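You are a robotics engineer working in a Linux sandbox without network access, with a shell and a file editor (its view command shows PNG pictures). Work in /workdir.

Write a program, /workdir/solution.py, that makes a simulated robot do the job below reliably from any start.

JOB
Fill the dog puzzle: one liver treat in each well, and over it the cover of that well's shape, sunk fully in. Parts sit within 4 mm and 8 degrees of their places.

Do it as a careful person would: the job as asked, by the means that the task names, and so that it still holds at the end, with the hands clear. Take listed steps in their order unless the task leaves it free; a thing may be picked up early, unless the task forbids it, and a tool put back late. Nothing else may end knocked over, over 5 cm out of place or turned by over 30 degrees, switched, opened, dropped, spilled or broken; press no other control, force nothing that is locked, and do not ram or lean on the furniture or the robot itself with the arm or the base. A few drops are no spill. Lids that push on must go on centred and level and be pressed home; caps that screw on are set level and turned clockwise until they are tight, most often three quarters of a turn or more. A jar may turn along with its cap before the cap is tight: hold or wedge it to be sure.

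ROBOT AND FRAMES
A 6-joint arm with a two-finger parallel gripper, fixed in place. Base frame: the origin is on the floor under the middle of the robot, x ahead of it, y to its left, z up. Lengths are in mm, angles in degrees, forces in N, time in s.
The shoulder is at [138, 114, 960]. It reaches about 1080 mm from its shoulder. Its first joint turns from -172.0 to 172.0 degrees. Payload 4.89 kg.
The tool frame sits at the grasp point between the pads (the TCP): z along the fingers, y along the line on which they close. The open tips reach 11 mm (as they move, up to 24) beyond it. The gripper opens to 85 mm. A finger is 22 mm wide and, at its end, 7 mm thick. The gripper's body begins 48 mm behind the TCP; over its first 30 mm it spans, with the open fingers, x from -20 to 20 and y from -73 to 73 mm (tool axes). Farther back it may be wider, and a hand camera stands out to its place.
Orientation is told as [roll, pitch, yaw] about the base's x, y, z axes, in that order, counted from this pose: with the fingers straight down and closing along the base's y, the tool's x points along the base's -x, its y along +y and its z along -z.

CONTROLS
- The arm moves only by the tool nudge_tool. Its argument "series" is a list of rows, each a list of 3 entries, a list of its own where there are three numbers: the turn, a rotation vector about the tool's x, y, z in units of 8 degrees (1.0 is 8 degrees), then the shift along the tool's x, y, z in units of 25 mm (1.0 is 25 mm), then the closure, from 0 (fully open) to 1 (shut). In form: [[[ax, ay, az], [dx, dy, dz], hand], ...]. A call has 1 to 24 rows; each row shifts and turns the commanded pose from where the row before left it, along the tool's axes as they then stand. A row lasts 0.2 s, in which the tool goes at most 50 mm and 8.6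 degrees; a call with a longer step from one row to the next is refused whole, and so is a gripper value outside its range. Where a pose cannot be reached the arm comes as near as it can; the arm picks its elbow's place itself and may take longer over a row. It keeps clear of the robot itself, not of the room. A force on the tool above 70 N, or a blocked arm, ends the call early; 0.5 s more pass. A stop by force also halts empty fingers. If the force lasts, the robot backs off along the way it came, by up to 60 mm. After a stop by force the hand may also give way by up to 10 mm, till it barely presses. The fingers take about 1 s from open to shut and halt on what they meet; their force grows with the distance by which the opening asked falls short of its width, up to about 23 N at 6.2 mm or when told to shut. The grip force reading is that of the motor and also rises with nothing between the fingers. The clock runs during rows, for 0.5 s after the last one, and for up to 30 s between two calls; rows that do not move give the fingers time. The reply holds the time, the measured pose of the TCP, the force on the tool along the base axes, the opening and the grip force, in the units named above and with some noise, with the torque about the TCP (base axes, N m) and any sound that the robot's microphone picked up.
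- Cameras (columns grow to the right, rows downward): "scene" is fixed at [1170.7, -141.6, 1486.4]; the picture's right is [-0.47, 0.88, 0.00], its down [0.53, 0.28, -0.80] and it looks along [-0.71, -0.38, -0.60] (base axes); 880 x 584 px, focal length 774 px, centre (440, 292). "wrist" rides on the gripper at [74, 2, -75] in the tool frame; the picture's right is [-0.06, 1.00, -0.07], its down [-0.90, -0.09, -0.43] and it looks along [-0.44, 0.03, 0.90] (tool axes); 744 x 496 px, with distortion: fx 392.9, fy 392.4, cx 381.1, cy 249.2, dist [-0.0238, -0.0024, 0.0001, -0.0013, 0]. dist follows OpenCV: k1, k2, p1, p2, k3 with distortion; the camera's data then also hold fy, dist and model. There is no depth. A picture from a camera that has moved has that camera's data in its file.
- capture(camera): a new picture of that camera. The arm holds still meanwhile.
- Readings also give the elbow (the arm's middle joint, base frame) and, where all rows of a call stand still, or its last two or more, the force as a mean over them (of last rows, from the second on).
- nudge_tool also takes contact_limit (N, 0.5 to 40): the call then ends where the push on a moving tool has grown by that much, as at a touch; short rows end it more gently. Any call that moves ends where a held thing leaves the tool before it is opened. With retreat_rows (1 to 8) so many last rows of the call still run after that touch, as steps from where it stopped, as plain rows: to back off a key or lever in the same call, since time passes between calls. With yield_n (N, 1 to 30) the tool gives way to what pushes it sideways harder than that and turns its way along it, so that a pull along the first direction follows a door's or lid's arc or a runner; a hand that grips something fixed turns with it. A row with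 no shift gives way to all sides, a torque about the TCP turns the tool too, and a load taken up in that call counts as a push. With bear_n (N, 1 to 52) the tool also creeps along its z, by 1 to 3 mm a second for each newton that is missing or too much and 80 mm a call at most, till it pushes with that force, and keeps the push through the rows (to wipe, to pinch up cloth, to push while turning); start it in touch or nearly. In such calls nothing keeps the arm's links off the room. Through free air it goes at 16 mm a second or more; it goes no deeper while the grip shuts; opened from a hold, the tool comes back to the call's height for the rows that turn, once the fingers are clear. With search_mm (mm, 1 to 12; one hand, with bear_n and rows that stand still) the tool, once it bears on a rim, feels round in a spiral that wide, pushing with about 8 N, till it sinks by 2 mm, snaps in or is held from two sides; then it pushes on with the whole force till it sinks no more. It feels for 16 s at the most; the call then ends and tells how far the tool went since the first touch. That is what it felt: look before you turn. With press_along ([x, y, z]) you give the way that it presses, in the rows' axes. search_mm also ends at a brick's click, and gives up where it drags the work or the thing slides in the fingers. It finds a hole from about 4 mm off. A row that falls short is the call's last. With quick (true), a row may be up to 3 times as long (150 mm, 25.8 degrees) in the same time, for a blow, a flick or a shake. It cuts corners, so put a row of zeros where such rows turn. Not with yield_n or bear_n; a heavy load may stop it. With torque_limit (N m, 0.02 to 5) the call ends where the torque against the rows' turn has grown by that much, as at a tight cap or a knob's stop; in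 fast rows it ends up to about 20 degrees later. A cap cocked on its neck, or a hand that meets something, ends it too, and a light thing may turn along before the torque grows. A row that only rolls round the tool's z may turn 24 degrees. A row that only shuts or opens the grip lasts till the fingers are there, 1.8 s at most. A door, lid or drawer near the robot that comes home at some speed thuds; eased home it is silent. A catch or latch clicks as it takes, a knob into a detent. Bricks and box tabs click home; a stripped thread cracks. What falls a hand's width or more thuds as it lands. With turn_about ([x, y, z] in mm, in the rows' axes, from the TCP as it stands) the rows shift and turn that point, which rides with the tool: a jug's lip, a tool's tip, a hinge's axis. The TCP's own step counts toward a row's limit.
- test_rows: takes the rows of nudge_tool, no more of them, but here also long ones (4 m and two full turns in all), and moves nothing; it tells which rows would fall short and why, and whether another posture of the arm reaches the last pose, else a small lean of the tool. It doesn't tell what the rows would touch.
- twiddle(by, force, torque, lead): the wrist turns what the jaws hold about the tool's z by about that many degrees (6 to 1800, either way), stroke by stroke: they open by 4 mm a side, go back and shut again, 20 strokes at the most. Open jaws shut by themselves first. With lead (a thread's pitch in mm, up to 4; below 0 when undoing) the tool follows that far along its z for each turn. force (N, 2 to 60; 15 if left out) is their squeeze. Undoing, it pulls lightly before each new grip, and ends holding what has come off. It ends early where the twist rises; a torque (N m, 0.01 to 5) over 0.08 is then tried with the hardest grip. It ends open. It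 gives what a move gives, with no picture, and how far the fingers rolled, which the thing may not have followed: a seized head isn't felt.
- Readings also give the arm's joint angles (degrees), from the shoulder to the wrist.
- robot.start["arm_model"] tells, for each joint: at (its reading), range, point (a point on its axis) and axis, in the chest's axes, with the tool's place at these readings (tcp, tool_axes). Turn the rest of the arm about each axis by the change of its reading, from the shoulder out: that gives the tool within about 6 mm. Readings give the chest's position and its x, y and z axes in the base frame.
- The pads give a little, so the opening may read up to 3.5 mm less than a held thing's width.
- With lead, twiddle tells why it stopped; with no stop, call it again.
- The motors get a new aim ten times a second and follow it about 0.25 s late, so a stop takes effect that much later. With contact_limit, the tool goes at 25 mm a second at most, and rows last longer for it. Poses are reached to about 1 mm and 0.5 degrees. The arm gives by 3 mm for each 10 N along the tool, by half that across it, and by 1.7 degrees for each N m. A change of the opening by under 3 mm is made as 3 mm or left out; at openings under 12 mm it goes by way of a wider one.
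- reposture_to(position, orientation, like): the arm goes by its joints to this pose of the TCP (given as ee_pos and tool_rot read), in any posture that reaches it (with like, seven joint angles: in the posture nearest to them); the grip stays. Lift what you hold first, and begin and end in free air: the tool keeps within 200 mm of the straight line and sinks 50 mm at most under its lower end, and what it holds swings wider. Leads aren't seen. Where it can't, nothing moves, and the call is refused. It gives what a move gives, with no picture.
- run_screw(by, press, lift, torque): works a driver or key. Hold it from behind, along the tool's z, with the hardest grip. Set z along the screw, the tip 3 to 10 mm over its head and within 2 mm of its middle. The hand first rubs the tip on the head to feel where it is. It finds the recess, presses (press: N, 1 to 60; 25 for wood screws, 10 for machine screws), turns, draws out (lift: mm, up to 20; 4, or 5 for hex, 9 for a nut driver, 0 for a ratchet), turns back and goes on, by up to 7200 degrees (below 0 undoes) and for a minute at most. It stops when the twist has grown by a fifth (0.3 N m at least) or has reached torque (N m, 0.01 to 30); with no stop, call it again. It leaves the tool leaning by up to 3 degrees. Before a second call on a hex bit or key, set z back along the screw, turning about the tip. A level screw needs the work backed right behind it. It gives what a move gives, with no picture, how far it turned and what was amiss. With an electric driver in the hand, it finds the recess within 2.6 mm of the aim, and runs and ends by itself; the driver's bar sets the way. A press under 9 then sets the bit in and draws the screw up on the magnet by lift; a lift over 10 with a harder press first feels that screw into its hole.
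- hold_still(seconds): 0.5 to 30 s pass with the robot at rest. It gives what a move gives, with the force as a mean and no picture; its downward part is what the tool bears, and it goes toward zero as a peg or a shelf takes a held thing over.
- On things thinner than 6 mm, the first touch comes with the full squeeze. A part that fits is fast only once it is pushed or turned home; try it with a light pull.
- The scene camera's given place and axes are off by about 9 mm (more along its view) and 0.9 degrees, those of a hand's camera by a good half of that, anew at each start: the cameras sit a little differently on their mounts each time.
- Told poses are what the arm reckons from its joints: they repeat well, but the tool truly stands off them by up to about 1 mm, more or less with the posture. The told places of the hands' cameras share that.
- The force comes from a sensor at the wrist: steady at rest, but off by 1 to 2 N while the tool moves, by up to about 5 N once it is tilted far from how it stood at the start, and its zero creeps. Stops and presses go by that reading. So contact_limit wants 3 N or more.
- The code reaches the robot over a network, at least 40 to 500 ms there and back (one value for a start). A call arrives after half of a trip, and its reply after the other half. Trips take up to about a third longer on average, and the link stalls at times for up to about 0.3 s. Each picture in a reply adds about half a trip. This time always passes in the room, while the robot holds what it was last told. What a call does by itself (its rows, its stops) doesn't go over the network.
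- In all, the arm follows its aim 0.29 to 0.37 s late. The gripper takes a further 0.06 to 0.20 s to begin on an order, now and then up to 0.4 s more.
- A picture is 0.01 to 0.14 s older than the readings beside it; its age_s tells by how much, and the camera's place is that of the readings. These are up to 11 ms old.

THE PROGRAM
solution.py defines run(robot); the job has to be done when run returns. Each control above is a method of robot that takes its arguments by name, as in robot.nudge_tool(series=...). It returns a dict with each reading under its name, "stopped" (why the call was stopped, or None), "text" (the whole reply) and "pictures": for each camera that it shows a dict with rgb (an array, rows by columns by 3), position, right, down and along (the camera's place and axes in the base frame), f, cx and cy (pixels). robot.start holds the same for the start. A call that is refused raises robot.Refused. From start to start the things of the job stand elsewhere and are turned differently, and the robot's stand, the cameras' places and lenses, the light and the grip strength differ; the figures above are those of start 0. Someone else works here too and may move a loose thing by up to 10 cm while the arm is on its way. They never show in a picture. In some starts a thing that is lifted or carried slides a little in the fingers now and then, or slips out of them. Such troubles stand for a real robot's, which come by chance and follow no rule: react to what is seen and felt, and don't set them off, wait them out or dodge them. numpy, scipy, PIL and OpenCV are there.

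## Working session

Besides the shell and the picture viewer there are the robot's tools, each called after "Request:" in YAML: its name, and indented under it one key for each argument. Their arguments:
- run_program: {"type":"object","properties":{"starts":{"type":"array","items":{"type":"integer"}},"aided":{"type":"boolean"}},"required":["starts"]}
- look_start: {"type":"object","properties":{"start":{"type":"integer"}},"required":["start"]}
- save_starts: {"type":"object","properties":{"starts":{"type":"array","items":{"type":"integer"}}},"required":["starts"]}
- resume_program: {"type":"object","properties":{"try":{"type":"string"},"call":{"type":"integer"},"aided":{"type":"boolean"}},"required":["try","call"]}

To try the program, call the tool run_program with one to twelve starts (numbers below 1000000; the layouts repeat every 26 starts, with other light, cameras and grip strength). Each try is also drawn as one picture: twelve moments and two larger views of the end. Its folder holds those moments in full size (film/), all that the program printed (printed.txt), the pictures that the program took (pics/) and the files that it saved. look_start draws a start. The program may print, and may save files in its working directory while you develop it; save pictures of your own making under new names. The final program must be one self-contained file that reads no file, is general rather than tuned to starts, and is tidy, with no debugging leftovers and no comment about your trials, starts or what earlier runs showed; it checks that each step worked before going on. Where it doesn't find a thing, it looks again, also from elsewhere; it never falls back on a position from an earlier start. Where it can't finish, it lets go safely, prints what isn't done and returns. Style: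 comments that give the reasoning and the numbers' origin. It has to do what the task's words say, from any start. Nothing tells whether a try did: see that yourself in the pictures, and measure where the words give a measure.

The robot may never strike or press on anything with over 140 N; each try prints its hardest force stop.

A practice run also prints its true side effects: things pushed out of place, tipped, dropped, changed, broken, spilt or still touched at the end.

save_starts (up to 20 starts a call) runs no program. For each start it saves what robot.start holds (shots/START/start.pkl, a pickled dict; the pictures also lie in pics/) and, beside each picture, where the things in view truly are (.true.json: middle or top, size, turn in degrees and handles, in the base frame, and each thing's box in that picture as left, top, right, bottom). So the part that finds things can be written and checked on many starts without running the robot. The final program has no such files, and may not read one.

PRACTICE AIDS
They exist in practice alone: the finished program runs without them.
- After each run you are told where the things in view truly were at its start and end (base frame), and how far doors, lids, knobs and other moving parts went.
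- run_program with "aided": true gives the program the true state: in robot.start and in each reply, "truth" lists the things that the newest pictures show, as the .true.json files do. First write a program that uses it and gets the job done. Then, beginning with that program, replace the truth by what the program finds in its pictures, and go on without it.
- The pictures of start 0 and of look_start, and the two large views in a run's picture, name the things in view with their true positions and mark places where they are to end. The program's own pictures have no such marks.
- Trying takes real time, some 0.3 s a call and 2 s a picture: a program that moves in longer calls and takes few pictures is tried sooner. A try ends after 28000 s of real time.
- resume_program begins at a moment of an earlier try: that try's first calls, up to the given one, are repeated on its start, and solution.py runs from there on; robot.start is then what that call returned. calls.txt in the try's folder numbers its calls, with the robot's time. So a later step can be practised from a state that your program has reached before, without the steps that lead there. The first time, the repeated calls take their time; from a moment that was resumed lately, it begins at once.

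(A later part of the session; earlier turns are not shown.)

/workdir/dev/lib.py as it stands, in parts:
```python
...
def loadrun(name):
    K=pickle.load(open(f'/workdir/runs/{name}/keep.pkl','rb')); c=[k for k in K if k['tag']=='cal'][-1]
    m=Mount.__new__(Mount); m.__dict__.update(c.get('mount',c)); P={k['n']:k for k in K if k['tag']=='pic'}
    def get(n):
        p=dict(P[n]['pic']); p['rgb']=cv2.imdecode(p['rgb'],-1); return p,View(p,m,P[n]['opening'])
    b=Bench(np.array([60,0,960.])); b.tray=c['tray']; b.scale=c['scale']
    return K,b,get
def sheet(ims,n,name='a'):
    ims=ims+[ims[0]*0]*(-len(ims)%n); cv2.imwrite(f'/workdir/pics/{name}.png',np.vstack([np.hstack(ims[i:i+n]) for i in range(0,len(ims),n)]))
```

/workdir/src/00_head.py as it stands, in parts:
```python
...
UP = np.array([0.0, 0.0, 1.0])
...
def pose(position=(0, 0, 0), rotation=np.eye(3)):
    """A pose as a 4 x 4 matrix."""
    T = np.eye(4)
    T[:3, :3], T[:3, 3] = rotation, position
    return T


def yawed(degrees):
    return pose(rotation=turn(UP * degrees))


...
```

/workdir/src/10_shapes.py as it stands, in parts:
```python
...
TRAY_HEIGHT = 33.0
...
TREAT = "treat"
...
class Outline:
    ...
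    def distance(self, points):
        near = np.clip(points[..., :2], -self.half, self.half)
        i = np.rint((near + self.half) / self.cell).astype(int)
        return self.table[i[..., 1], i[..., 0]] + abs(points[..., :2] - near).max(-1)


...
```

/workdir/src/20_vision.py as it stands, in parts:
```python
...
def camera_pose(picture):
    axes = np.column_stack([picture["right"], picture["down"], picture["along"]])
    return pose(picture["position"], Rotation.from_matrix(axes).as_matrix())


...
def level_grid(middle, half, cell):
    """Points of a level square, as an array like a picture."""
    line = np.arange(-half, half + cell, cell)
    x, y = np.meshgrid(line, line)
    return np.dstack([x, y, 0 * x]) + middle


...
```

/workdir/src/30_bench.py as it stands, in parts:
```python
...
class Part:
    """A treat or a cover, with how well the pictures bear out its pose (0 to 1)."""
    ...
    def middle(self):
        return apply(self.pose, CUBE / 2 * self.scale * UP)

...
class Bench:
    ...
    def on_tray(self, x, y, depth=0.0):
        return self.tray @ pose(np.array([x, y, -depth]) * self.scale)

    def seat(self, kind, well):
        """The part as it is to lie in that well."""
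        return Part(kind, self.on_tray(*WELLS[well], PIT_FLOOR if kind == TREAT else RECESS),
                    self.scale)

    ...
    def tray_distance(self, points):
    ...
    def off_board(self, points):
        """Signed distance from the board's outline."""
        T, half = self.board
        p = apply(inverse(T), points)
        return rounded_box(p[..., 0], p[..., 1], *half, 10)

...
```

```bash
cd /workdir && cat src/70_job.py
```

```text
# ----------------------------------------------------------------------------------------------
# The job.
# ----------------------------------------------------------------------------------------------
TABLE_HEIGHT = 760.0    # of a usual table: only a level on which to flatten the first pictures
SQUEEZE = 2.3           # mm by which a treat is gripped: 4 to 5 N, below the 7 N that dent food
TRIES = 8               # for each part


class Job:
    def __init__(self, robot):
        self.robot, self.arm = robot, Arm(robot)
        self.home = self.arm.pose
        self.mount = Mount(self.home, robot.start["pictures"]["wrist"])
        self.bench = Bench(self.arm.kinematics.base)
        self.plan = Planner(self.arm, self.bench)
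        self.calibrated = False
        self.surveyed = False       # cleared whenever something is not where it was thought to be
        self.held = None            # the part in the fingers, posed in the tool frame
        self.origin = None          # the tool's pose when it took that part
        self.failed = []            # poses of the tool at which a grasp came to nothing

    # ---- Moving and looking

    def rise(self, at_least=0.0):
        """Straight up, and then also inward if the reach asks for it."""
        start = self.arm.aim
        top = self.plan.above(shifted(start, at_least * UP), self.arm.opening, self.held)
        height = top[2, 3] - start[2, 3]
        if height > 4:
            straight = min(LIFT / height, 0.7)
            self.arm.glide(lambda share: between(shifted(start, share * height * UP),
                                                 shifted(top, (share - 1) * height * UP),
                                                 max(0, share - straight) / (1 - straight)))

    def travel(self, goal):
        self.rise()
        self.arm.glide(self.plan.route(goal, self.held))

    def look(self):
        view = View(self.robot.capture(camera="wrist")["pictures"]["wrist"], self.mount,
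                    self.arm.opening)
        if self.held:
            self.follow_held(view)
            view.blank(apply(view.tool, self.held.skin))
        return view

    def look_at(self, target, distance, radius, sight=-UP, **turned):
        """A picture that shows the target and about radius mm round it."""
        goal = self.plan.viewpoint(self.mount, target, distance, radius, sight, self.held, **turned)
        if goal is None:
            raise Setback("there is nowhere to look from")
        self.travel(goal)
        return self.look()

    def sight(self, left, outward):
        """A line of sight that slants by these slopes, as seen from the robot."""
        away = self.arm.kinematics.outward(self.bench.tray)
        return left * np.cross(UP, away) + outward * away - UP

    # ---- Finding the tray

    def tray_leads(self):
        """Places where the tray may be: by the scene camera, and failing that all along the reach."""
        level = TABLE_HEIGHT + BOARD + TRAY_HEIGHT
        scene = View(self.robot.capture(camera="scene")["pictures"]["scene"])
        middle = toward(apply(scene.camera, 1000 * UP)[None], scene.camera[:3, 3], level)[0]
        base = self.arm.kinematics.base * [1, 1, 0] + level * UP
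        ahead = 750 * unit(middle - base)
        return ([T[:3, 3] for _, T, _ in spot_tray(scene, middle, 600, 2)]
                + [base + turn(pan * UP) @ ahead for pan in (0, 25, -25, 50, -50)])

    def find_tray(self):
        """Find and measure the tray, which also serves to calibrate the hand camera."""
        bench = self.bench
        self.mount.true = self.mount.told
        for lead in self.tray_leads():
            bench.tray = pose(lead)
            view = self.look_at(lead, 440, 170, roll=0)
            for _, T, scale in spot_tray(view, lead, 250, 1):
                bench.tray, bench.scale = calibrate([view], T, scale, (8, 6, 4, 3, 2))
            note("spot", agreement([view], tray_edges, bench.tray, bench.scale), bench.tray, self.arm.pose)  #D
            if agreement([view], tray_edges, bench.tray, bench.scale) > FOUND:
                break
            self.mount.true = self.mount.told
        else:
            raise Setback("the puzzle was not found")
        bench.claim_tray()
        views = [view] + [self.look_at(bench.tray[:3, 3], 280, 100, self.sight(*slant), roll=roll)
                          for roll, slant in ((-75, (0.35, 0)), (-150, (0, 0)), (0, (0, 0.45)),
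                                              (75, (-0.35, 0)), (150, (0, -0.1)))]
        T = align_mount(views, bench.tray, bench.scale)
        bench.tray, bench.scale = calibrate(views, T, bench.scale, (10, 8, 6, 4, 3, 2, 2, 2))
        note("tray", bench.tray, bench.scale, [agreement([v], tray_edges, bench.tray, bench.scale) for v in views], inverse(self.mount.told) @ self.mount.true)  #D
        keep("cal", mount=vars(self.mount).copy(), tray=bench.tray, scale=bench.scale)  #D
        if min(agreement([view], tray_edges, bench.tray, bench.scale) for view in views) < FOUND:
            raise Setback("the views of the puzzle don't agree")
        self.calibrated = True

    def follow_tray(self, views):
        """Refit the tray, so that the arm's small errors at this place drop out."""
        bench = self.bench
        T = refine(views, bench.tray_edges, bench.tray, bench.scale, LEVEL)
        note("track", agreement(views[-1:], bench.tray_edges, T, bench.scale, least=0.05), inverse(bench.tray) @ T)  #D
        if agreement(views[-1:], bench.tray_edges, T, bench.scale, least=0.05) > FOUND:
            bench.tray = T
            return
        self.surveyed = False
        views = [self.look_at(bench.tray[:3, 3], 420, 170, self.sight(left, 0)) for left in (0.2, -0.2)]
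        guesses = [bench.on_tray(x, y) @ yawed(yaw)
                   for x, y, yaw in product((-75, 0, 75), (-75, 0, 75), range(-45, 46, 3))]
        fits = [refine(views, bench.tray_edges, T, bench.scale, LEVEL, reaches=(8, 6, 4, 3, 2, 1))
                for T in slide(views, bench.tray_edges, guesses, bench.scale, 42, keep=4, step=3.5)]
        match, T = max(((agreement(views, bench.tray_edges, T, bench.scale), T) for T in fits),
                       key=lambda fit: fit[0])
        note("refind", match, inverse(bench.tray) @ T)  #D
        if match > FOUND:
            bench.tray = T
            bench.claim_tray()
        raise Setback("the puzzle is not where it was")

    # ---- Finding the parts

    def survey(self):
        """Take stock: first round the tray, and farther out if anything is missing."""
        bench, views = self.bench, []
        near = ((-210, 110), (-210, -120), (0, -160), (210, -120), (210, 110), (0, 100))
        for spots in (near, ring(8)[:, :2] * [400, 290]):
            views += [self.look_at(bench.on_tray(x, y, TRAY_HEIGHT)[:3, 3], 360, 150) for x, y in spots]
            if spots is near:
                self.follow_tray(views)
                bench.board = find_board(views, bench) or bench.board
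            found = find_parts(views, bench)
            bench.covered = {part.kind for part in found if bench.in_place(part)} - {TREAT}
            bench.loose = [part for part in found if not bench.in_place(part)]
            sure = [part for part in bench.loose if part.match > SURE]
            for part in sure:
                bench.claim_part(part)
            note("survey", bench.board, sorted(bench.covered), *[(p.kind, p.match, truth(p.kind, p.pose, p.scale)) for p in bench.loose])  #D
            keep("survey", count=len(views), tray=bench.tray, board=bench.board)  #D
            treats = sum(part.kind == TREAT for part in sure)
            if treats + len(bench.filled) != len(WELLS) and spots is near:
                for well in WELLS:      # one may have fallen into a pit, or been taken out of one
                    if well not in bench.covered:
                        self.look_into(well)
            if (treats + len(bench.filled) >= len(WELLS)
                    and len(sure) - treats + len(bench.covered) == len(WELLS)):
                break
        self.surveyed = True

    def look_into(self, well, like=None):
        """Look straight into a well, and note whether it holds a treat."""
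        bench = self.bench
        view = self.look_at(bench.on_tray(*WELLS[well])[:3, 3], 185, 33, like=like)
        self.follow_tray([view])
        bench.filled.discard(well)
        if treat_contrast(view, bench.seat(TREAT, well)) > TREAT_SHOWS:
            bench.filled.add(well)
        note("pit", well, treat_contrast(view, bench.seat(TREAT, well)), truth(TREAT, bench.seat(TREAT, well).pose, bench.scale))  #D
        keep("pit", well=well, tray=bench.tray, filled=well in bench.filled)  #D
        return view

    def examine(self, part, views):
        """The part's pose by close-up pictures; one more is taken if they leave a doubt."""
        bench = self.bench
        eye, point = views[-1].camera[:3, 3], part.middle
        usual = stances(part.kind, eye, point, bench) + [part.pose]
        fit = locate(part.kind, views, usual, bench.scale)
        if fit.match < SURE and tint_of(views[-1:], part) > TINTED:
            views.append(self.look_at(point, 200, 50, self.sight(0.45 * (-1) ** len(views), 0.2)))
            fit = locate(part.kind, views, usual, bench.scale, radius=15)
            odd = locate(part.kind, views, odd_stances(part.kind, eye, point, bench), bench.scale, 15)
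            note("odd", fit.match, odd.match, odd.pose)  #D
            fit = odd if odd.match > fit.match + 0.07 else fit
        newest = agreement(views[-1:], edges_of(fit.kind), fit.pose, fit.scale)
        note("part", fit.kind, fit.match, newest, tint_of(views[-1:], fit), fit.pose, truth(fit.kind, fit.pose, fit.scale))  #D
        keep("part", kind=fit.kind, count=len(views), pose=fit.pose, before=part.pose)  #D
        if min(fit.match, newest + 0.08) < FOUND or tint_of(views[-1:], fit) < TINTED:
            self.surveyed &= part.match < SURE
            raise Setback(f"the {part.kind} is not where it was")
        bench.claim_part(fit)
        return fit

    def follow_held(self, view):
        """See how the part sits in the fingers."""
        before, fit = self.held, locate_held(view, self.held)
        shift, swing = gap(pose(fit.middle, fit.pose[:3, :3]), pose(before.middle, before.pose[:3, :3]))
        note("held", fit.match, fit.middle - before.middle, turn_of(fit.pose[:3, :3] @ before.pose[:3, :3].T), truth(fit.kind, view.tool @ fit.pose, fit.scale), angle((view.tool @ fit.pose)[:3, 2], UP), self.arm.opening)  #D
        keep("held", kind=fit.kind, before=before.pose, after=fit.pose)  #D
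        if fit.match < 0.35:
            raise Setback(f"the {fit.kind} doesn't show in the fingers")
        self.held = fit
        # Too little shows of a treat to measure more than a small shift; it is better taken anew.
        if fit.kind == TREAT and (shift > 2.5 or swing > 10):
            raise Setback("the treat has slid in the fingers")

    # ---- Taking and leaving

    def choose(self, kind):
        """Of the treats: first any that lies on the tray, else the most clearly seen."""
        bench = self.bench
        if not (self.surveyed and any(part.kind == kind for part in bench.loose)):
            self.survey()
        return max((part for part in bench.loose if part.kind == kind), default=None,
                   key=lambda part: part.match + (part.match > SURE and bench.over_tray(part.middle)))

    def pick(self, part, well):
        bench, arm, plan = self.bench, self.arm, self.plan
        bench.loose.remove(part)
        self.rise()
        if abs(arm.opening - GRIP * bench.scale - SPARE) > 4:
            arm.grip(GRIP * bench.scale + SPARE)
        grip = plan.grasp(part, well, self.failed)
        views = [self.look_at(part.middle, 190, 45, like=grip and part.pose @ grip.tool)]
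        while True:
            part = self.examine(part, views)
            grip = plan.grasp(part, well, self.failed)
            if grip is None or len(views) > 6:
                part.match = 0          # it goes to the back of the queue
                bench.loose.append(part)
                raise Setback(f"the {part.kind} can't be got at")
            goal = part.pose @ grip.tool
            # The last look is from right above the grasp, where the camera sees past the fingers.
            top = plan.above(shifted(goal, 62 * UP), grip.width)
            if len(views) > 1 and (np.array(gap(arm.aim, top)) < (25, 20)).all():
                break
            self.travel(top)
            views.append(self.look())
        note("grip", grip.cost, goal, plan.kinematics.joints(goal), plan.risk(goal, grip.width + SPARE))  #D
        if abs(arm.opening - grip.width - SPARE) > 2:
            arm.grip(grip.width + SPARE)
        arm.move(plan.above(shifted(goal, 30 * UP), grip.width))
        try:
            self.close_on(part, grip, goal)
        except Setback:
            self.failed.append(goal)
            bench.loose.append(part)
            self.surveyed = False
            raise
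        self.held, self.origin = Part(part.kind, grip.held, part.scale), goal
        self.rise()

    def close_on(self, part, grip, goal):
        arm, width = self.arm, GRIP * part.scale
        if arm.lower(goal, LIFT) and gap(arm.pose, goal)[0] > 2:
            raise Setback(f"the fingers met something above the {part.kind}")
        note("at", arm.pose[:3, 3] - goal[:3, 3], turn_of(arm.pose[:3, :3] @ goal[:3, :3].T))  #D
        arm.grip(width - SQUEEZE if part.kind == TREAT else 0)
        note("shut", arm.opening - width, arm.reading["gripper_force"], arm.reading["ft_force"])  #D
        if not (arm.gripping and arm.opening < grip.width + 2.5):
            arm.grip(max(arm.opening, grip.width) + SPARE)
            raise Setback(f"the fingers missed the {part.kind}")

    def let_go(self, spare):
        self.arm.grip(self.arm.opening + spare)
        self.held = None
        self.rise(at_least=60)

    def park(self):
        """Set the held part down on a free spot of the board, or else where it came from."""
        arm, held = self.arm, self.held
        goal = self.plan.parking(held)
        goal = self.origin if goal is None else goal
        note("park", goal)  #D
        self.travel(self.plan.above(goal, arm.opening, held))
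        # A cover is lowered till it touches; a treat is spared that push.
        arm.lower(shifted(goal, UP * (0.5 if held.kind == TREAT else -4)), LIFT)
        self.bench.loose.append(Part(held.kind, arm.pose @ held.pose, held.scale))
        self.let_go(SPARE)

    # ---- Filling a well

    def hover(self, well):
        """Bring the held part over the well; returns the tool's pose for letting it go."""
        cost, goal = self.plan.delivery(self.held, well)
        note("deliver", well, cost, goal)  #D
        if cost > REGRASP + 5:
            raise Setback("the well can't be reached with this grip")
        views = [self.look_into(well, like=goal)]
        if (well in self.bench.filled) == (self.held.kind == TREAT):
            self.surveyed = False
            raise Setback("the well is not as it was left")
        self.travel(self.plan.above(goal, self.arm.opening, self.held))
        self.follow_tray([self.look()] + views)
        goal = self.plan.delivery(self.held, well, near=goal)[1]
        if goal is None:
            raise Setback("the well can't be reached with this grip")
        return goal

    def drop_treat(self, well):
        bench, arm = self.bench, self.arm
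        goal = self.hover(well)
        if arm.lower(goal, 15) and gap(arm.pose, goal)[0] > 2:
            raise Setback("the treat met something above its pit")
        note("drop", inverse(bench.seat(TREAT, well).pose) @ arm.pose @ self.held.pose)  #D
        self.let_go(RELEASE)
        views = [self.look(), self.look_into(well, like=arm.aim)]
        seat = bench.seat(TREAT, well)
        fit = locate(TREAT, views, [shifted(seat.pose, h * UP) for h in (0, 7, 13, 19)], bench.scale, 6)
        note("result", fit.match, inverse(seat.pose) @ fit.pose, truth(TREAT, seat.pose, bench.scale))  #D
        keep("after", well=well, tray=bench.tray, kind=TREAT, pose=fit.pose)  #D
        if well not in bench.filled or not bench.in_place(fit):
            bench.filled.discard(well)
            self.surveyed = False
            raise Setback("the treat is not in its pit")

    def sink_cover(self, well):
        bench, arm = self.bench, self.arm
        goal = self.hover(well)
        touched = arm.lower(shifted(goal, -5 * UP), 16, force=5)
        note("sink", touched, inverse(bench.seat(well, well).pose) @ arm.pose @ self.held.pose, arm.reading["ft_force"])  #D
        if 2 < arm.pose[2, 3] - goal[2, 3] < RECESS * bench.scale + 3:
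            arm.feel_round()
            note("searched", inverse(bench.seat(well, well).pose) @ arm.pose @ self.held.pose, arm.reading["ft_force"])  #D
        if arm.pose[2, 3] - goal[2, 3] > 2.5:
            raise Setback("the cover caught on the rim")
        self.let_go(SPARE)
        bench.covered.add(well)
        keep("after", well=well, tray=bench.tray, kind=well)  #D
        self.check_covers([well], [self.look()])

    def check_covers(self, wells, views):
        bench = self.bench
        self.follow_tray(views)
        for well in wells:
            seat = bench.seat(well, well).pose
            fit = locate(well, views, [seat, shifted(seat, RECESS * UP)], bench.scale, 6)
            note("result", well, fit.match, inverse(seat) @ fit.pose, truth(well, seat, bench.scale))  #D
            if fit.match < FOUND or not bench.in_place(fit):
                bench.covered.discard(well)
                bench.loose.append(fit)
                self.surveyed = False
                raise Setback(f"the {well} cover is not sunk in")

    # ---- The whole

    def recover(self):
        """From any state to an empty hand above the work."""
        if self.held and not self.arm.gripping:
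            self.held, self.surveyed = None, False
            self.rise(at_least=60)      # what fell may lie higher than anything did before
        self.rise()
        if self.held:
            self.park()

    def undone(self):
        """The open steps in the leaflet's order: all the treats, then the covers."""
        return ([(TREAT, well) for well in WELLS if well not in self.bench.filled]
                + [(well, well) for well in WELLS if well not in self.bench.covered])

    def step(self, kind, well):
        part = self.choose(kind)
        if (kind, well) not in self.undone():
            return
        if part is None:
            raise Setback(f"no {kind} was found")
        self.pick(part, well)
        if kind == TREAT:
            self.drop_treat(well)
        else:
            self.sink_cover(well)

    def work(self):
        """Do the first open step, again and again; a last look decides whether all is done."""
        bench, tries = self.bench, Counter()
        while tries["puzzle"] < 4 and tries["last look"] < 4:
            steps = [(kind, well) for kind, well in self.undone()
                     if tries[kind, well] < TRIES and (kind == TREAT or well in bench.filled)]
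            step = "puzzle" if not self.calibrated else steps[0] if steps else "last look"
            tries[step] += 1
            try:
                if step == "puzzle":
                    self.find_tray()
                    continue
                self.recover()
                if steps:
                    self.step(*step)
                    continue
                self.check_covers(sorted(bench.covered),
                                  [self.look_at(bench.tray[:3, 3], 290, 110, self.sight(left, 0.1))
                                   for left in (0.4, -0.4)])
                return
            except Setback as setback:
                note("SETBACK", str(setback), self.arm.opening)  #D

    def withdraw(self):
        for _ in range(3):
            try:
                self.recover()
                self.travel(self.home)
                return
            except Setback as setback:
                note("SETBACK", str(setback), self.arm.opening)  #D


def run(robot):
    job = Job(robot)
    job.work()
    job.withdraw()
    for kind, well in job.undone():
        print(f"Not done: the {'treat' if kind == TREAT else 'cover'} of the {well} well.")
    if not job.undone():
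        print("Done: each well holds a treat and is closed by its cover.")
```

```bash
cd /workdir && ls runs/ | tail -20 && ls runs/010_start6 && grep -n "" runs/010_start6/log.txt | cut -c1-200 | sed -n '95,135p'
```

```text
005_start11
005_start12
005_start2
005_start3
005_start4
005_start5
005_start6
005_start7
005_start8
005_start9
006_start0
007_start0
008_start0
008_start1
009_start0
009_start1
010_start1
010_start3
010_start5
010_start6
calls.txt
film
film.png
keep.pkl
log.txt
pics
printed.txt
solution.py
95: 361 c177 p73 part treat 0.65 0.59 0.95 <392.7 -493.0 755.5 y-178.9 t0.0> TRUE [-0.70 -0.00 -1.10] dy-0 t0
96: 361 c177 p73 grip 10.00 <392.6 -488.0 787.7 y91.1 t0.0> [-68.86 30.80 108.11 138.91 90.00 20.00] 1.04
97: 370 c180 p73 at [0.53 -0.34 -0.06] [-0.20 -0.00 0.15]
98: 371 c181 p73 shut -0.54 3.40 [0.50 0.00 0.70]
99: 372 c182 p73 deliver round 2.97 <523.6 -606.1 821.5 y107.9 t0.0>
100: 376 c184 p74 held 0.93 [0.16 0.00 0.25] [0.00 -0.03 -0.00] TRUE [0.40 -0.20 -0.90] dy0 t0 0.28 16.70
101: 376 c184 p74 track 0.87 <0.5 0.3 0.5 y0.0 t0.0>
102: 376 c184 p74 pit round 0.24 TRUE [24.30 -75.70 -1.40] dy0 t0
103: 378 c186 p75 held 0.93 [-0.08 0.00 0.09] [0.00 0.01 -0.00] TRUE [-0.10 -0.30 -0.50] dy0 t0 0.26 16.70
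104: 378 c186 p75 track 0.85 <-0.1 -0.0 -0.1 y-0.0 t0.0>
105: 381 c187 p75 drop <-0.0 0.6 15.6 y-0.1 t0.3>
106: 386 c192 p77 track 0.87 <0.1 -0.1 -0.2 y-0.0 t0.0>
107: 386 c192 p77 pit round 1.44 TRUE [1.30 0.10 -1.20] dy2 t0
108: 386 c192 p77 result 0.58 <-2.0 -0.5 0.2 y2.6 t0.0> TRUE [1.30 0.10 -1.20] dy2 t0
109: 390 c194 p78 part treat 0.61 0.61 0.90 <527.0 -468.7 755.2 y58.0 t0.0> TRUE [-0.00 -0.30 -0.90] dy0 t0
110: 393 c196 p79 part treat 0.55 0.51 0.65 <527.2 -468.7 755.2 y58.4 t0.0> TRUE [-0.20 -0.30 -0.90] dy-0 t0
111: 393 c196 p79 grip 22.00 <528.6 -463.9 787.4 y73.4 t0.0> [-56.45 37.58 95.44 133.02 90.00 50.13] 6.32
112: 400 c199 p79 at [0.35 0.23 -0.59] [-0.22 -0.04 0.18]
113: 402 c200 p79 shut -0.54 2.80 [-0.80 0.70 0.90]
114: 404 c201 p79 deliver square 1.94 <600.2 -581.6 819.6 y107.9 t0.1>
115: 406 c203 p80 held 0.90 [-1.25 -0.00 -1.11] [-0.00 0.25 0.00] TRUE [0.60 -1.00 -1.70] dy0 t1 0.14 16.70
116: 406 c203 p80 track 0.85 <-0.0 0.6 0.2 y-0.0 t0.0>
117: 406 c203 p80 pit square 0.24 TRUE [-75.90 -24.10 -1.30] dy2 t0
118: 409 c205 p81 held 0.94 [-0.15 -0.00 0.04] [0.00 0.04 -0.00] TRUE [0.20 -0.00 -1.60] dy0 t0 0.65 16.70
119: 409 c205 p81 track 0.85 <-0.1 -0.0 -0.0 y-0.0 t0.0>
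120: 412 c206 p81 drop <0.1 0.1 15.5 y-90.0 t0.2>
121: 417 c211 p83 track 0.86 <0.3 0.1 -0.2 y0.0 t0.0>
122: 417 c211 p83 pit square 1.35 TRUE [1.30 -0.90 -1.00] dy-9 t0
123: 417 c211 p83 result 0.57 <-1.6 1.2 -0.2 y81.0 t0.0> TRUE [1.30 -0.90 -1.00] dy-9 t0
124: 422 c213 p84 part house 0.72 0.72 0.99 <326.0 -716.9 768.5 y34.4 t0.5> TRUE [-0.90 -1.00 -1.70] dy-0 t0
125: 425 c215 p85 part house 0.69 0.69 0.99 <326.2 -716.8 768.8 y34.4 t0.6> TRUE [-1.10 -1.10 -2.00] dy-0 t0
126: 425 c215 p85 grip 14.40 <326.7 -715.1 810.3 y74.4 t17.4> [-77.07 44.04 85.75 145.23 98.15 27.41] 0.00
127: 433 c218 p85 at [0.53 0.35 -0.03] [-0.04 0.19 -0.06]
128: 434 c219 p85 shut -0.54 31.20 [-0.80 0.20 0.90]
129: 436 c220 p85 deliver house 86.57 <471.1 -714.4 835.8 y-122.2 t17.9>
130: 436 c220 p85 SETBACK the well can't be reached with this grip 16.70
131: 436 c220 p85 park <357.3 -707.6 808.6 y80.0 t18.0>
132: 450 c226 p86 part house 0.80 0.80 1.00 <356.6 -711.0 768.2 y40.0 t0.3> TRUE [-0.20 0.20 -1.40] dy0 t0
133: 453 c228 p87 part house 0.72 0.66 1.00 <356.6 -710.9 767.8 y40.0 t0.6> TRUE [-0.10 0.10 -1.00] dy0 t0
134: 453 c228 p87 grip 9.00 <358.5 -711.1 809.4 y-179.9 t17.5> [-72.09 52.73 62.50 109.38 106.52 -71.29] 8.31
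135: 459 c230 p87 at [-0.38 0.33 0.14] [-0.04 0.11 -0.08]
```

```bash
cd /workdir && for s in 1 3 5 6; do echo == $s; grep -E " (sink|searched|SEARCH|drop) " runs/010_start$s/log.txt | cut -c1-150; done; nproc; free -g
```

```text
== 1
  88 c41 p17 drop <-0.4 0.3 20.8 y-179.7 t0.1>
 116 c60 p23 drop <-0.2 0.1 20.2 y-179.9 t0.3>
 146 c79 p29 drop <0.6 0.3 14.2 y-90.1 t0.2>
 175 c98 p35 drop <0.1 0.1 13.2 y179.9 t0.1>
 205 c117 p41 drop <0.1 -0.2 13.8 y179.8 t0.2>
 234 c136 p47 drop <0.1 -0.1 14.0 y-90.0 t0.3>
 264 c155 p53 sink True <0.1 -0.3 -0.0 y0.2 t0.2> [-0.70 0.40 -1.10]
 294 c171 p58 sink True <-0.7 0.2 0.4 y0.2 t0.3> [0.70 -0.30 1.30]
 321 c187 p63 sink True <0.4 0.4 1.9 y-0.1 t0.2> [0.40 0.20 1.30]
 348 c203 p68 sink True <-0.1 -0.5 0.5 y179.8 t0.2> [0.10 0.10 1.20]
 385 c221 p73 sink True <0.2 0.3 -0.3 y179.8 t0.2> [1.00 -0.20 0.70]
 438 c251 p85 sink True <0.0 0.0 10.1 y179.9 t0.1> [0.70 -0.10 0.20]
 456 c252 p85 SEARCH chest axes: [[1.0, 0.0, 0.0001], [0.0, 1.0, -0.0001], [-0.0001, 0.0001, 1.0]]
 456 c252 p85 searched <-0.9 -2.1 1.0 y-178.6 t0.4> [2.50 -2.30 7.90]
1070 c424 p163 sink True <0.2 0.3 -0.1 y-180.0 t0.3> [0.70 -0.50 0.80]
== 3
 138 c54 p20 drop <0.3 0.1 21.3 y179.8 t0.2>
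 176 c73 p26 drop <-0.1 -0.2 20.1 y-90.0 t0.2>
 212 c92 p32 drop <0.5 0.3 12.1 y-179.9 t0.2>
 250 c111 p38 drop <-0.5 0.1 14.3 y-90.2 t0.3>
 346 c155 p56 drop <-0.2 -0.1 13.3 y-90.2 t0.3>
 466 c203 p72 sink True <-0.3 0.4 1.5 y-0.0 t0.2> [1.40 0.70 -0.80]
 508 c220 p77 sink True <-0.4 0.5 -0.3 y0.2 t0.3> [0.50 0.40 0.20]
 546 c236 p82 sink True <-0.5 0.4 0.4 y-0.1 t0.1> [1.20 0.80 0.60]
 581 c252 p87 sink True <0.3 -0.2 0.9 y179.9 t0.2> [0.90 0.60 0.60]
 613 c268 p92 sink True <-0.1 0.8 7.1 y165.0 t0.1> [0.90 0.10 0.70]
 617 c269 p92 SEARCH stopped in row 4: it sank and bears again, or is held from two sides; the commanded pose is now the measured one
 617 c269 p92 searched <-0.3 0.9 0.1 y164.6 t0.3> [0.20 0.50 1.90]
== 5
  90 c42 p17 drop <0.2 0.5 12.1 y179.9 t0.4>
 157 c85 p35 drop <-0.2 0.5 19.1 y-89.7 t0.2>
 185 c104 p41 drop <0.0 0.3 13.0 y-90.1 t0.1>
 214 c123 p47 drop <-0.1 0.3 12.6 y-89.8 t0.1>
 244 c142 p53 drop <0.3 0.3 20.3 y180.0 t0.2>
 276 c161 p59 drop <-0.4 -0.0 12.9 y-89.9 t0.2>
 335 c193 p67 sink True <0.5 0.8 0.5 y-0.2 t0.3> [0.50 0.30 0.40]
 362 c209 p72 sink True <-0.5 0.0 0.8 y-0.0 t0.1> [-0.10 0.50 0.40]
 416 c237 p83 sink True <-0.2 0.6 0.2 y0.3 t0.2> [0.60 0.50 1.00]
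 451 c254 p88 sink True <-0.2 -0.2 -0.0 y-119.7 t0.2> [0.20 0.90 0.90]
 478 c270 p93 sink True <-0.5 0.3 -0.5 y-179.7 t0.1> [0.50 0.40 1.00]
 508 c287 p98 sink True <-0.1 0.0 0.6 y-90.1 t0.2> [0.60 0.60 1.20]
== 6
 164 c69 p31 drop <0.4 0.6 14.2 y90.0 t0.1>
 194 c88 p37 drop <0.4 0.1 23.1 y-89.8 t0.1>
 224 c107 p43 drop <-0.3 0.1 14.3 y179.9 t0.1>
 351 c168 p69 drop <0.1 0.0 14.1 y-179.8 t0.2>
 381 c187 p75 drop <-0.0 0.6 15.6 y-0.1 t0.3>
 412 c206 p81 drop <0.1 0.1 15.5 y-90.0 t0.2>
 476 c238 p89 sink True <-0.1 -0.0 0.2 y0.1 t0.1> [0.10 0.90 1.10]
1098 c462 p194 sink True <-0.4 -0.5 0.3 y-179.7 t0.3> [1.10 0.00 2.40]
1137 c479 p199 sink True <0.0 -0.1 0.8 y-179.8 t0.1> [1.60 0.90 0.00]
1167 c495 p204 sink True <-0.3 -0.4 -0.5 y-165.0 t0.1> [0.70 0.00 1.30]
1194 c511 p209 sink True <-0.5 0.7 10.3 y-180.0 t0.1> [0.40 0.60 1.00]
1212 c512 p209 SEARCH chest axes: [[1.0, 0.0, 0.0002], [0.0, 1.0, 0.0001], [-0.0002, -0.0001, 1.0]]
1212 c512 p209 searched <4.1 -2.0 -0.2 y-179.6 t1.3> [-0.40 -8.60 8.10]
2
               total        used        free      shared  buff/cache   available
Mem:               3           0           3           0           0           3
Swap:              0           0           0
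```

```bash
cd /workdir && cat > dev/t_drops.py <<'E'
import re,sys,glob
for r in sys.argv[1:]:
    L=open(f'/workdir/runs/{r}/log.txt').read().splitlines(); g=h=d=None
    for l in L:
        w=l.split()
        if len(w)<4: continue
        if w[3]=='grip': g=w[4]
        if w[3]=='shut': sh=w[4:6]
        if w[3]=='deliver': dl=w[4]+' '+w[-1]
        if w[3]=='held': h=l[l.find('TRUE')+5:]
        if w[3]=='drop': d=l[l.find('<'):]
        if w[3]=='result' and d: print(r[4:],g,dl,'|',h[:h.find(']')+9],'|',d,'|',l[l.find('TRUE')+5:]); d=None
E
python3 dev/t_drops.py 010_start1 010_start3 010_start5 010_start6 008_start0 008_start1 | sed 's/start//; s/0\]/]/g; s/0 / /g'
```

```text
1 0.0 house t0.0> | [-0.3 -0.4 0.2] dy t  | <-0.4 0.3 20.8 y-179.7 t0.1> | [1.8 0.8 -0.8] dy t0
1 0.0 heart t0.0> | [0.1 0.1 -0.2] dy t  | <-0.2 0.1 20.2 y-179.9 t0.3> | [0.0 1.4 -0.9] dy-8 t0
1 3.0 bone t6.0> | [-0.0 -0.9 0.3] dy- t | <0.6 0.3 14.2 y-90.1 t0.2> | [-0.0 -1.3 -0.9] dy3 t0
1 0.0 hexagon t0.0> | [-0.9 0.3 -0.4] dy- t | <0.1 0.1 13.2 y179.9 t0.1> | [-1.1 0.7 -0.8] dy2 t0
1 0.0 round t0.1> | [-0.0 0.1 -0.1] dy-12 t | <0.1 -0.2 13.8 y179.8 t0.2> | [-0.3 -1.4 -1.2] dy4 t90
1 10.0 square t0.0> | [0.3 0.4 -0.7] dy t9 | <0.1 -0.1 14. y-90. t0.3> | [-0.2 0.2 -0.8] dy11 t90
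3 0.0 house t0.0> | [-0.2 0.2 -1.2] dy-3 t | <0.3 0.1 21.3 y179.8 t0.2> | [1.2 -0.2 -2.5] dy-2 t0
3 0.0 heart t0.0> | [-0.4 0.8 -0.5] dy t  | <-0.1 -0.2 20.1 y-90. t0.2> | [2.5 0.5 -2.8] dy-3 t0
3 0.0 bone t0.0> | [0.4 -0.3 -1.9] dy t  | <0.5 0.3 12.1 y-179.9 t0.2> | [1.3 0.6 -2.6] dy16 t0
3 12.0 hexagon t0.1> | [0.2 0.5 -1.0] dy-1 t | <-0.5 0.1 14.3 y-90.2 t0.3> | [-0.0 0.1 3.3] dy3 t20
3 0.0 round t0.1> | [0.4 -0.6 -1.9] dy t  | <-0.2 -0.1 13.3 y-90.2 t0.3> | [-0.9 0.1 -2.4] dy-1 t0
5 22.0 house t0.0> | [0.3 -0.5 -0.7] dy- t | <0.2 0.5 12.1 y179.9 t0.4> | [-0.1 -0.8 0.8] dy3 t20
5 0.0 heart t0.0> | [0.2 0.1 -1.3] dy- t1 | <-0.2 0.5 19.1 y-89.7 t0.2> | [2.2 -0.4 -2.4] dy-14 t0
5 3.0 bone t6.0> | [0.3 0.1 -1.6] dy t  | <0. 0.3 13. y-90.1 t0.1> | [-1.0 0.4 -2.1] dy1 t0
5 0.0 hexagon t0.0> | [0.7 -0.3 -1.5] dy t  | <-0.1 0.3 12.6 y-89.8 t0.1> | [-0.6 -0.4 -1.9] dy-9 t0
5 22.0 round t0.0> | [0.0 0.2 -2.1] dy t  | <0.3 0.3 20.3 y180. t0.2> | [1.7 -0.1 -2.2] dy-2 t0
5 10.0 square t0.0> | [-0.2 -0.2 -1.1] dy t1  | <-0.4 -0. 12.9 y-89.9 t0.2> | [-0.4 -0.0 -2.2] dy7 t0
6 4.8 house t6.0> | [-0.0 -0.1 -1.2] dy t  | <0.4 0.6 14.2 y90. t0.1> | [-1.1 -0.7 -0.7] dy-2 t0
6 0.0 heart t0.0> | [-0.1 0.1 -0.3] dy- t | <0.4 0.1 23.1 y-89.8 t0.1> | [-0.1 0.0 -1.0] dy t0
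6 0.0 bone t0.0> | [0.5 0.2 -0.4] dy t  | <-0.3 0.1 14.3 y179.9 t0.1> | [0.6 -0.6 -1.4] dy8 t0
6 0.0 hexagon t0.0> | [0.6 -0.1 -0.3] dy t  | <0.1 0. 14.1 y-179.8 t0.2> | [-1.2 0.6 -1.0] dy t0
6 10.0 round t0.0> | [-0.1 -0.3 -0.5] dy t  | <-0. 0.6 15.6 y-0.1 t0.3> | [1.3 0.1 -1.2] dy2 t0
6 22.0 square t0.1> | [0.2 -0.0 -1.6] dy t  | <0.1 0.1 15.5 y-90. t0.2> | [1.3 -0.9 -1.0] dy-9 t0
 3.0 house t6.0> | [1.1 -0.2 0.8] dy t | <0.5 -0.1 20.9 y-89.9 t0.2> | [0.8 -0.5 -0.2] dy-2 t0
 15.0 heart t6.0> | [0.6 0.3 0.7] dy t1 | <-0.3 -0.1 21.2 y-179.9 t0.3> | [1.7 0.6 -0.2] dy4 t0
 14.4 bone t18.0> | [1.6 0.2 1.5] dy t1 | <-0.6 0. 16.5 y-179.9 t0.1> | [1.5 0.8 0.0] dy t0
 0.0 hexagon t0.0> | [0.4 -0.3 0.6] dy1 t91 | <-0.1 0.5 13.1 y-90.2 t0.3> | [3.0 -0.5 -0.1] dy-12 t90
 9.6 round t12.0> | [1.2 -0.4 0.8] dy t | <-0. 0.3 15.9 y179.9 t0.3> | [0.7 -0.4 -0.2] dy-2 t0
 10.0 square t0.0> | [1.0 0.2 0.6] dy8 t89 | <-0. -0.1 12.5 y-179.8 t0.3> | [0.5 -0.4 0.1] dy-9 t90
1 0.0 house t0.0> | [-0.4 0.2 -0.0] dy t | <0.2 0.3 14.1 y180. t0.3> | [-0.5 -0.9 -0.7] dy t0
1 0.0 heart t0.0> | [0.4 0.4 -0.4] dy t | <-0.5 -0. 20.5 y180. t0.2> | [0.4 0.6 -0.6] dy t0
1 4.8 bone t6.0> | [-0.5 0.3 0.2] dy t1 | <0.2 -0.1 14.3 y-89.9 t0.1> | [-0.7 -1.5 -0.5] dy-3 t0
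1 0.0 hexagon t0.0> | [-0.1 0.4 -0.3] dy t | <-0.4 0.2 13.3 y89.9 t0.1> | [0.7 -0.4 -0.6] dy1 t0
1 0.0 round t0.0> | [-0.3 0.3 0.3] dy2 t9 | <-0.1 -0.4 14.5 y-180. t0.1> | [-1.2 1.6 -0.6] dy4 t90
1 10.0 square t0.0> | [0.2 0.5 0.4] dy t9 | <0.4 0.2 14.2 y-90. t0.1> | [-0.4 0.2 -0.8] dy1 t90
```

```bash
cd /workdir && sed -n '145,165p' runs/010_start6/log.txt | cut -c1-170; cd dev; python3 - <<'E'
from lib import *
K,b,get=loadrun('010_start6')
for k in K:
    if k['tag']=='pic' and 90<=k['n']<=110:
        for t in k['truth']:
            if 'heart' in t['name']: print(k['n'],t['centre'],t['tilt'],t['yaw'],t.get('box'))
print(fmt(b.tray),b.scale)
K,b,get=loadrun('010_start5')
s=b.seat(TREAT,'house').middle; last=None
for k in K:
    if k['tag']=='pic':
        for t in k['truth']:
            if 'treat' in t['name'] and np.linalg.norm(t['centre']-s)<9 and last!=t['tilt']: last=t['tilt']; print(k['n'],t['centre'],t['tilt'])
E
```

```text
 479 c241 p90 result house 0.66 <-0.4 -0.5 0.6 y0.4 t0.4> TRUE [0.10 0.80 -0.90] dy0 t0
 486 c244 p91 part heart 0.68 0.68 1.00 <785.3 -574.7 769.0 y146.4 t0.7> TRUE [0.70 -1.10 -2.20] dy-0 t0
 489 c246 p92 part heart 0.69 0.71 1.00 <785.5 -574.6 768.6 y146.4 t0.8> TRUE [0.60 -1.10 -1.70] dy-0 t0
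 489 c246 p92 grip 4.80 <784.3 -574.3 808.9 y156.4 t6.7> [-47.54 70.63 28.50 105.17 87.03 -23.81] 9.72
 496 c248 p92 at [0.68 -0.39 -0.09] [-0.01 -0.09 -0.11]
 497 c249 p92 shut -0.54 30.90 [0.10 1.00 0.60]
 499 c250 p92 STOP stopped in row 5: the held thing left the tool; the commanded pose is now the measured one [784.70 -574.10 883.50] 0.00
 499 c250 p92 SETBACK a move was cut short (stopped in row 5: the held thing left the tool; the commanded pose is now the measured one) 0.00
 522 c264 p98 track 0.70 <-0.6 -0.7 0.3 y-0.1 t0.0>
 522 c264 p98 survey [<546.0 -616.8 767.8 y-171.2 t0.1> [246.00 132.00]] [house] [bone 0.72 TRUE [1.20 -0.50 -1.70] dy-0 t14] [hexagon 0.53 TRUE [0.80 -1.20 -1.10] dy-0 t
 560 c280 p106 survey [<546.0 -616.8 767.8 y-171.2 t0.1> [246.00 132.00]] [house] [bone 0.60 TRUE [1.00 -0.40 -2.90] dy-0 t14] [hexagon 0.55 TRUE [0.50 -1.00 -1.30] dy-0 
 560 c280 p106 SETBACK no heart was found 0.00
 599 c292 p112 track 0.67 <0.3 0.4 -0.1 y-0.2 t0.0>
 599 c292 p112 survey [<545.9 -617.3 767.7 y-171.4 t0.1> [246.00 132.00]] [house] [bone 0.72 TRUE [1.20 -0.30 -1.80] dy-0 t14] [hexagon 0.56 TRUE [1.10 -0.90 -1.70] dy-0 
 640 c308 p120 survey [<545.9 -617.3 767.7 y-171.4 t0.1> [246.00 132.00]] [house] [bone 0.57 TRUE [1.20 -0.50 -2.40] dy-0 t14] [hexagon 0.58 TRUE [0.70 -0.90 -1.70] dy-0 
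 640 c308 p120 SETBACK no heart was found 0.00
 684 c320 p126 track 0.76 <-0.2 -0.0 -0.3 y0.1 t0.0>
 684 c320 p126 survey [<546.1 -615.3 767.5 y-171.9 t0.1> [246.00 130.00]] [house] [bone 0.72 TRUE [1.10 -0.60 -1.60] dy-0 t14] [hexagon 0.54 TRUE [1.00 -1.00 -2.10] dy-0 
 724 c336 p134 survey [<546.1 -615.3 767.5 y-171.9 t0.1> [246.00 130.00]] [house] [bone 0.60 TRUE [1.10 -0.60 -2.10] dy-0 t14] [hexagon 0.57 TRUE [0.60 -0.90 -2.20] dy-0 
 724 c336 p134 SETBACK no heart was found 0.00
 763 c348 p140 track 0.74 <0.1 -0.3 -0.1 y0.0 t0.0>
90 [787.0, -574.0, 783.0] 0 146.0 None
91 [787.0, -574.0, 783.0] 0 146.0 None
92 [787.0, -574.0, 783.0] 0 146.0 None
93 [848.0, -583.0, 772.0] 137 46.0 None
94 [848.0, -583.0, 772.0] 137 46.0 None
95 [848.0, -583.0, 772.0] 137 46.0 None
96 [848.0, -583.0, 772.0] 137 46.0 None
97 [848.0, -583.0, 772.0] 137 46.0 None
98 [848.0, -583.0, 772.0] 137 46.0 None
99 [848.0, -583.0, 772.0] 137 46.0 None
100 [848.0, -583.0, 772.0] 137 46.0 None
101 [848.0, -583.0, 772.0] 137 46.0 None
102 [848.0, -583.0, 772.0] 137 46.0 None
103 [848.0, -583.0, 772.0] 137 46.0 None
104 [848.0, -583.0, 772.0] 137 46.0 None
105 [848.0, -583.0, 772.0] 137 46.0 None
106 [848.0, -583.0, 772.0] 137 46.0 None
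107 [848.0, -583.0, 772.0] 137 46.0 None
108 [848.0, -583.0, 772.0] 137 46.0 None
109 [848.0, -583.0, 772.0] 137 46.0 None
110 [848.0, -583.0, 772.0] 137 46.0 None
<536.8 -649.3 802.2 y-162.1 t0.0> 1.0777249392243646
18 [251.0, -841.0, 786.0] 20
34 [251.0, -840.0, 783.0] 0
```

```bash
cd /workdir && grep -nE "SETBACK| grip [2-9][0-9]| grip 1[0-9][0-9]|shut [0-9]" runs/010_start3/log.txt | cut -c1-150 | head -20; grep -nE "SETBACK| grip [2-9][0-9]| grip 1[0-9][0-9]|shut [0-9]" runs/010_start6/log.txt | cut -c1-150 | head -12; cd dev; cat > t_map.py <<'E'
from lib import *
def benchmap(b,parts,size=560):
    g=level_grid(b.on_tray(0,0,TRAY_HEIGHT)[:3,3],350,1.25)[::-1]
    im=np.full(g.shape,255,np.uint8)
    if b.board: im[b.off_board(g)<0]=(170,200,230)
    im[b.tray_distance(g+30*UP)<0]=(150,150,150)
    for p in parts:
        q=g.copy(); q[...,2]=p.middle[2]; im[p.distance(q)<0]=(0,0,160) if p.kind==TREAT else (200,100,0)
    r=np.linalg.norm(g[...,:2]-[60,0],axis=-1); im[abs(r%100-50)>49.3]=(0,200,0)
    return cv2.resize(im,(size,size),interpolation=cv2.INTER_AREA)
def true_parts(things,b):
    out=[]
    for t in things:
        k=t['name'].split()[0] if 'cover' in t['name'] else TREAT if 'treat' in t['name'] else None
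        if k: out.append(Part(k,pose(t['centre'])@yawed(t['yaw'])@pose(-np.array([0,{"heart":-1.9,"house":3.45}.get(k,0),8 if k==TREAT else 15])*b.scale),b.scale))
    return out
if __name__=='__main__':
    ims=[]
    for r in sys.argv[1:]:
        K,b,get=loadrun(r); b.board=[k for k in K if k['tag']=='survey'][0]['board']
        ims.append(benchmap(b,true_parts([t for k in K if k['tag']=='pic' and k['n']<13 for t in k['truth']][-60:],b)))
    sheet(ims,2)
E
python3 t_map.py 010_start3 010_start6
```

```text
7:  82 c30 p15 grip 34.00 <524.5 -410.8 792.3 y100.9 t0.0> [-53.98 33.17 102.75 135.92 90.00 25.13] 0.00
9:  94 c34 p15 shut 1.98 27.00 [0.60 0.30 0.40]
12:  99 c37 p16 SETBACK the treat doesn't show in the fingers 18.00
74: 256 c116 p40 SETBACK the treat is not in its pit 20.70
106: 360 c164 p60 grip 34.00 <612.6 -392.4 792.4 y99.3 t0.0> [-46.79 38.99 91.81 130.80 90.00 33.91] 0.00
108: 371 c168 p60 shut 1.68 21.70 [0.40 0.00 0.40]
111: 376 c171 p61 SETBACK the treat doesn't show in the fingers 17.70
114: 390 c177 p62 SETBACK the treat can't be got at 26.40
116: 397 c179 p63 SETBACK the treat can't be got at 26.40
118: 408 c181 p64 SETBACK the treat is not where it was 26.40
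120: 413 c183 p65 SETBACK the treat is not where it was 26.40
122: 419 c185 p66 SETBACK the treat can't be got at 26.40
124: 426 c187 p67 SETBACK the treat can't be got at 26.40
126: 433 c189 p68 SETBACK the treat can't be got at 26.40
63: 230 c112 p45 SETBACK the treat is not in its pit 22.40
111: 393 c196 p79 grip 22.00 <528.6 -463.9 787.4 y73.4 t0.0> [-56.45 37.58 95.44 133.02 90.00 50.13] 6.32
130: 436 c220 p85 SETBACK the well can't be reached with this grip 16.70
152: 499 c250 p92 SETBACK a move was cut short (stopped in row 5: the held thing left the tool; the commanded pose is now the measured one) 0.00
156: 560 c280 p106 SETBACK no heart was found 0.00
160: 640 c308 p120 SETBACK no heart was found 0.00
164: 724 c336 p134 SETBACK no heart was found 0.00
168: 802 c364 p148 SETBACK no heart was found 0.00
172: 885 c392 p162 SETBACK no heart was found 0.00
176: 966 c420 p176 SETBACK no heart was found 0.00
180:1049 c448 p190 SETBACK no heart was found 0.00
225:1176 c502 p207 grip 33.60 <815.2 -653.0 804.9 y169.0 t26.8> [-51.04 74.94 28.60 128.53 79.89 -36.01] 1.24
```

View /workdir/pics/a.png

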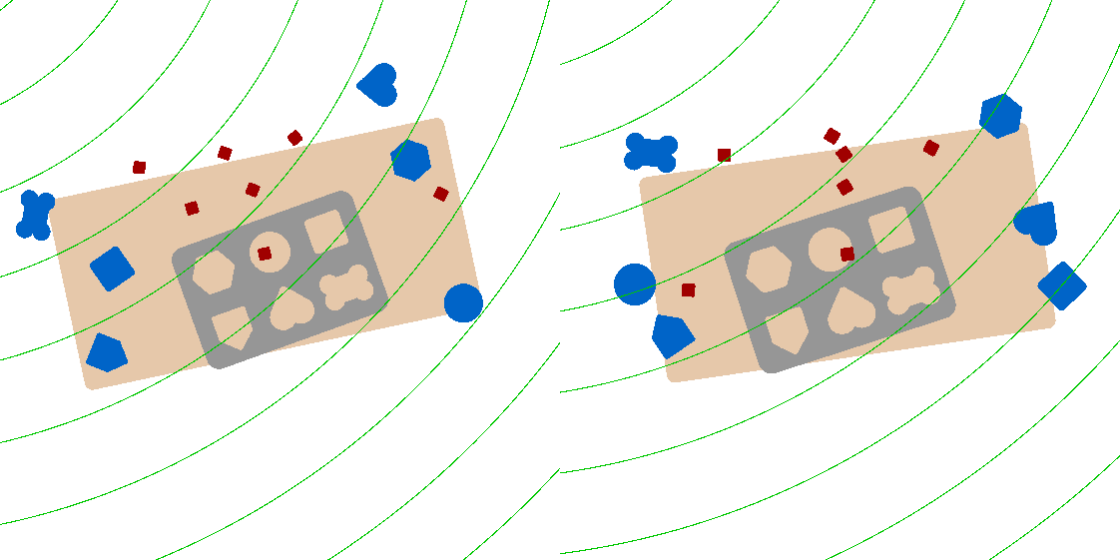

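```bash
cd /workdir
for t in track held; do cat runs/0{08,10}_start*/log.txt | awk -v t=$t '$4==t{print $5}' | sort -n | head -12 | tr '\n' ' '; echo; done;  cat runs/0{08,10}_start*/log.txt | awk '$4=="part"{print $6}' | sort -n | head -22 | tr '\n' ' '; cd dev; cat > t_moved.py <<'E'
from lib import *
for r in sys.argv[1:]:
    K,b,get=loadrun(r); seen={}
    for k in K:
        if k['tag']!='pic': continue
        tool=camera_pose(k['pic'])[:3,3]
        for t in k['truth']:
            if t['name']=='liver treat': continue
            c=np.array(t['centre']); o=seen.get(t['name'])
            if o is not None and np.linalg.norm(c-o[0])>5 and abs(c[2]-o[0][2])<14 and c[2]<b.tray[2,3]+1 and sum(u['name']==t['name'] for u in k['truth'])==1 and np.linalg.norm(c-o[0])<130: print(r,t['name'],o,k['n'],c)
            seen[t['name']]=(c,k['n'])
E
python3 t_moved.py 010_start1 010_start3 010_start5 010_start6 | head -20
```

```text
0.33 0.48 0.49 0.57 0.60 0.62 0.64 0.64 0.65 0.66 0.67 0.68 
0.18 0.25 0.44 0.47 0.48 0.51 0.53 0.54 0.54 0.57 0.57 0.58 
0.18 0.36 0.43 0.43 0.43 0.44 0.45 0.45 0.45 0.46 0.46 0.47 0.47 0.55 0.58 0.59 0.60 0.60 0.60 0.61 0.61 0.61 010_start1 orange half (array([ 263., -570.,  787.]), 16) 17 [ 295. -630.  787.]
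010_start1 orange half (array([ 263., -570.,  787.]), 21) 22 [ 295. -630.  787.]
010_start1 orange half (array([ 263., -570.,  787.]), 27) 34 [ 295. -630.  787.]
010_start1 orange half (array([ 263., -570.,  787.]), 36) 37 [ 295. -630.  787.]
010_start1 orange half (array([ 263., -570.,  787.]), 54) 58 [ 295. -630.  787.]
010_start1 orange half (array([ 263., -570.,  787.]), 72) 73 [ 295. -630.  787.]
010_start1 orange half (array([ 263., -570.,  787.]), 96) 97 [ 295. -630.  787.]
010_start1 orange half (array([ 263., -570.,  787.]), 160) 161 [ 295. -630.  787.]
010_start3 orange half (array([ 163., -689.,  785.]), 1) 5 [ 223. -664.  785.]
010_start3 orange half (array([ 215., -729.,  785.]), 12) 14 [ 223. -664.  785.]
010_start3 square cover (array([ 384., -561.,  786.]), 16) 17 [ 430. -611.  786.]
010_start3 orange half (array([ 215., -729.,  785.]), 16) 17 [ 223. -664.  785.]
010_start3 orange half (array([ 215., -729.,  785.]), 22) 23 [ 223. -664.  785.]
010_start3 orange half (array([ 215., -729.,  785.]), 29) 30 [ 223. -664.  785.]
010_start3 orange half (array([ 215., -729.,  785.]), 40) 43 [ 223. -664.  785.]
010_start3 orange half (array([ 215., -729.,  785.]), 48) 50 [ 223. -664.  785.]
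010_start3 orange half (array([ 163., -689.,  785.]), 64) 65 [ 223. -664.  785.]
010_start3 orange half (array([ 215., -729.,  785.]), 67) 68 [ 223. -664.  785.]
010_start3 orange half (array([ 215., -729.,  785.]), 88) 92 [ 223. -664.  785.]
010_start5 orange half (array([ -59., -712.,  784.]), 15) 16 [ -23. -767.  784.]
```

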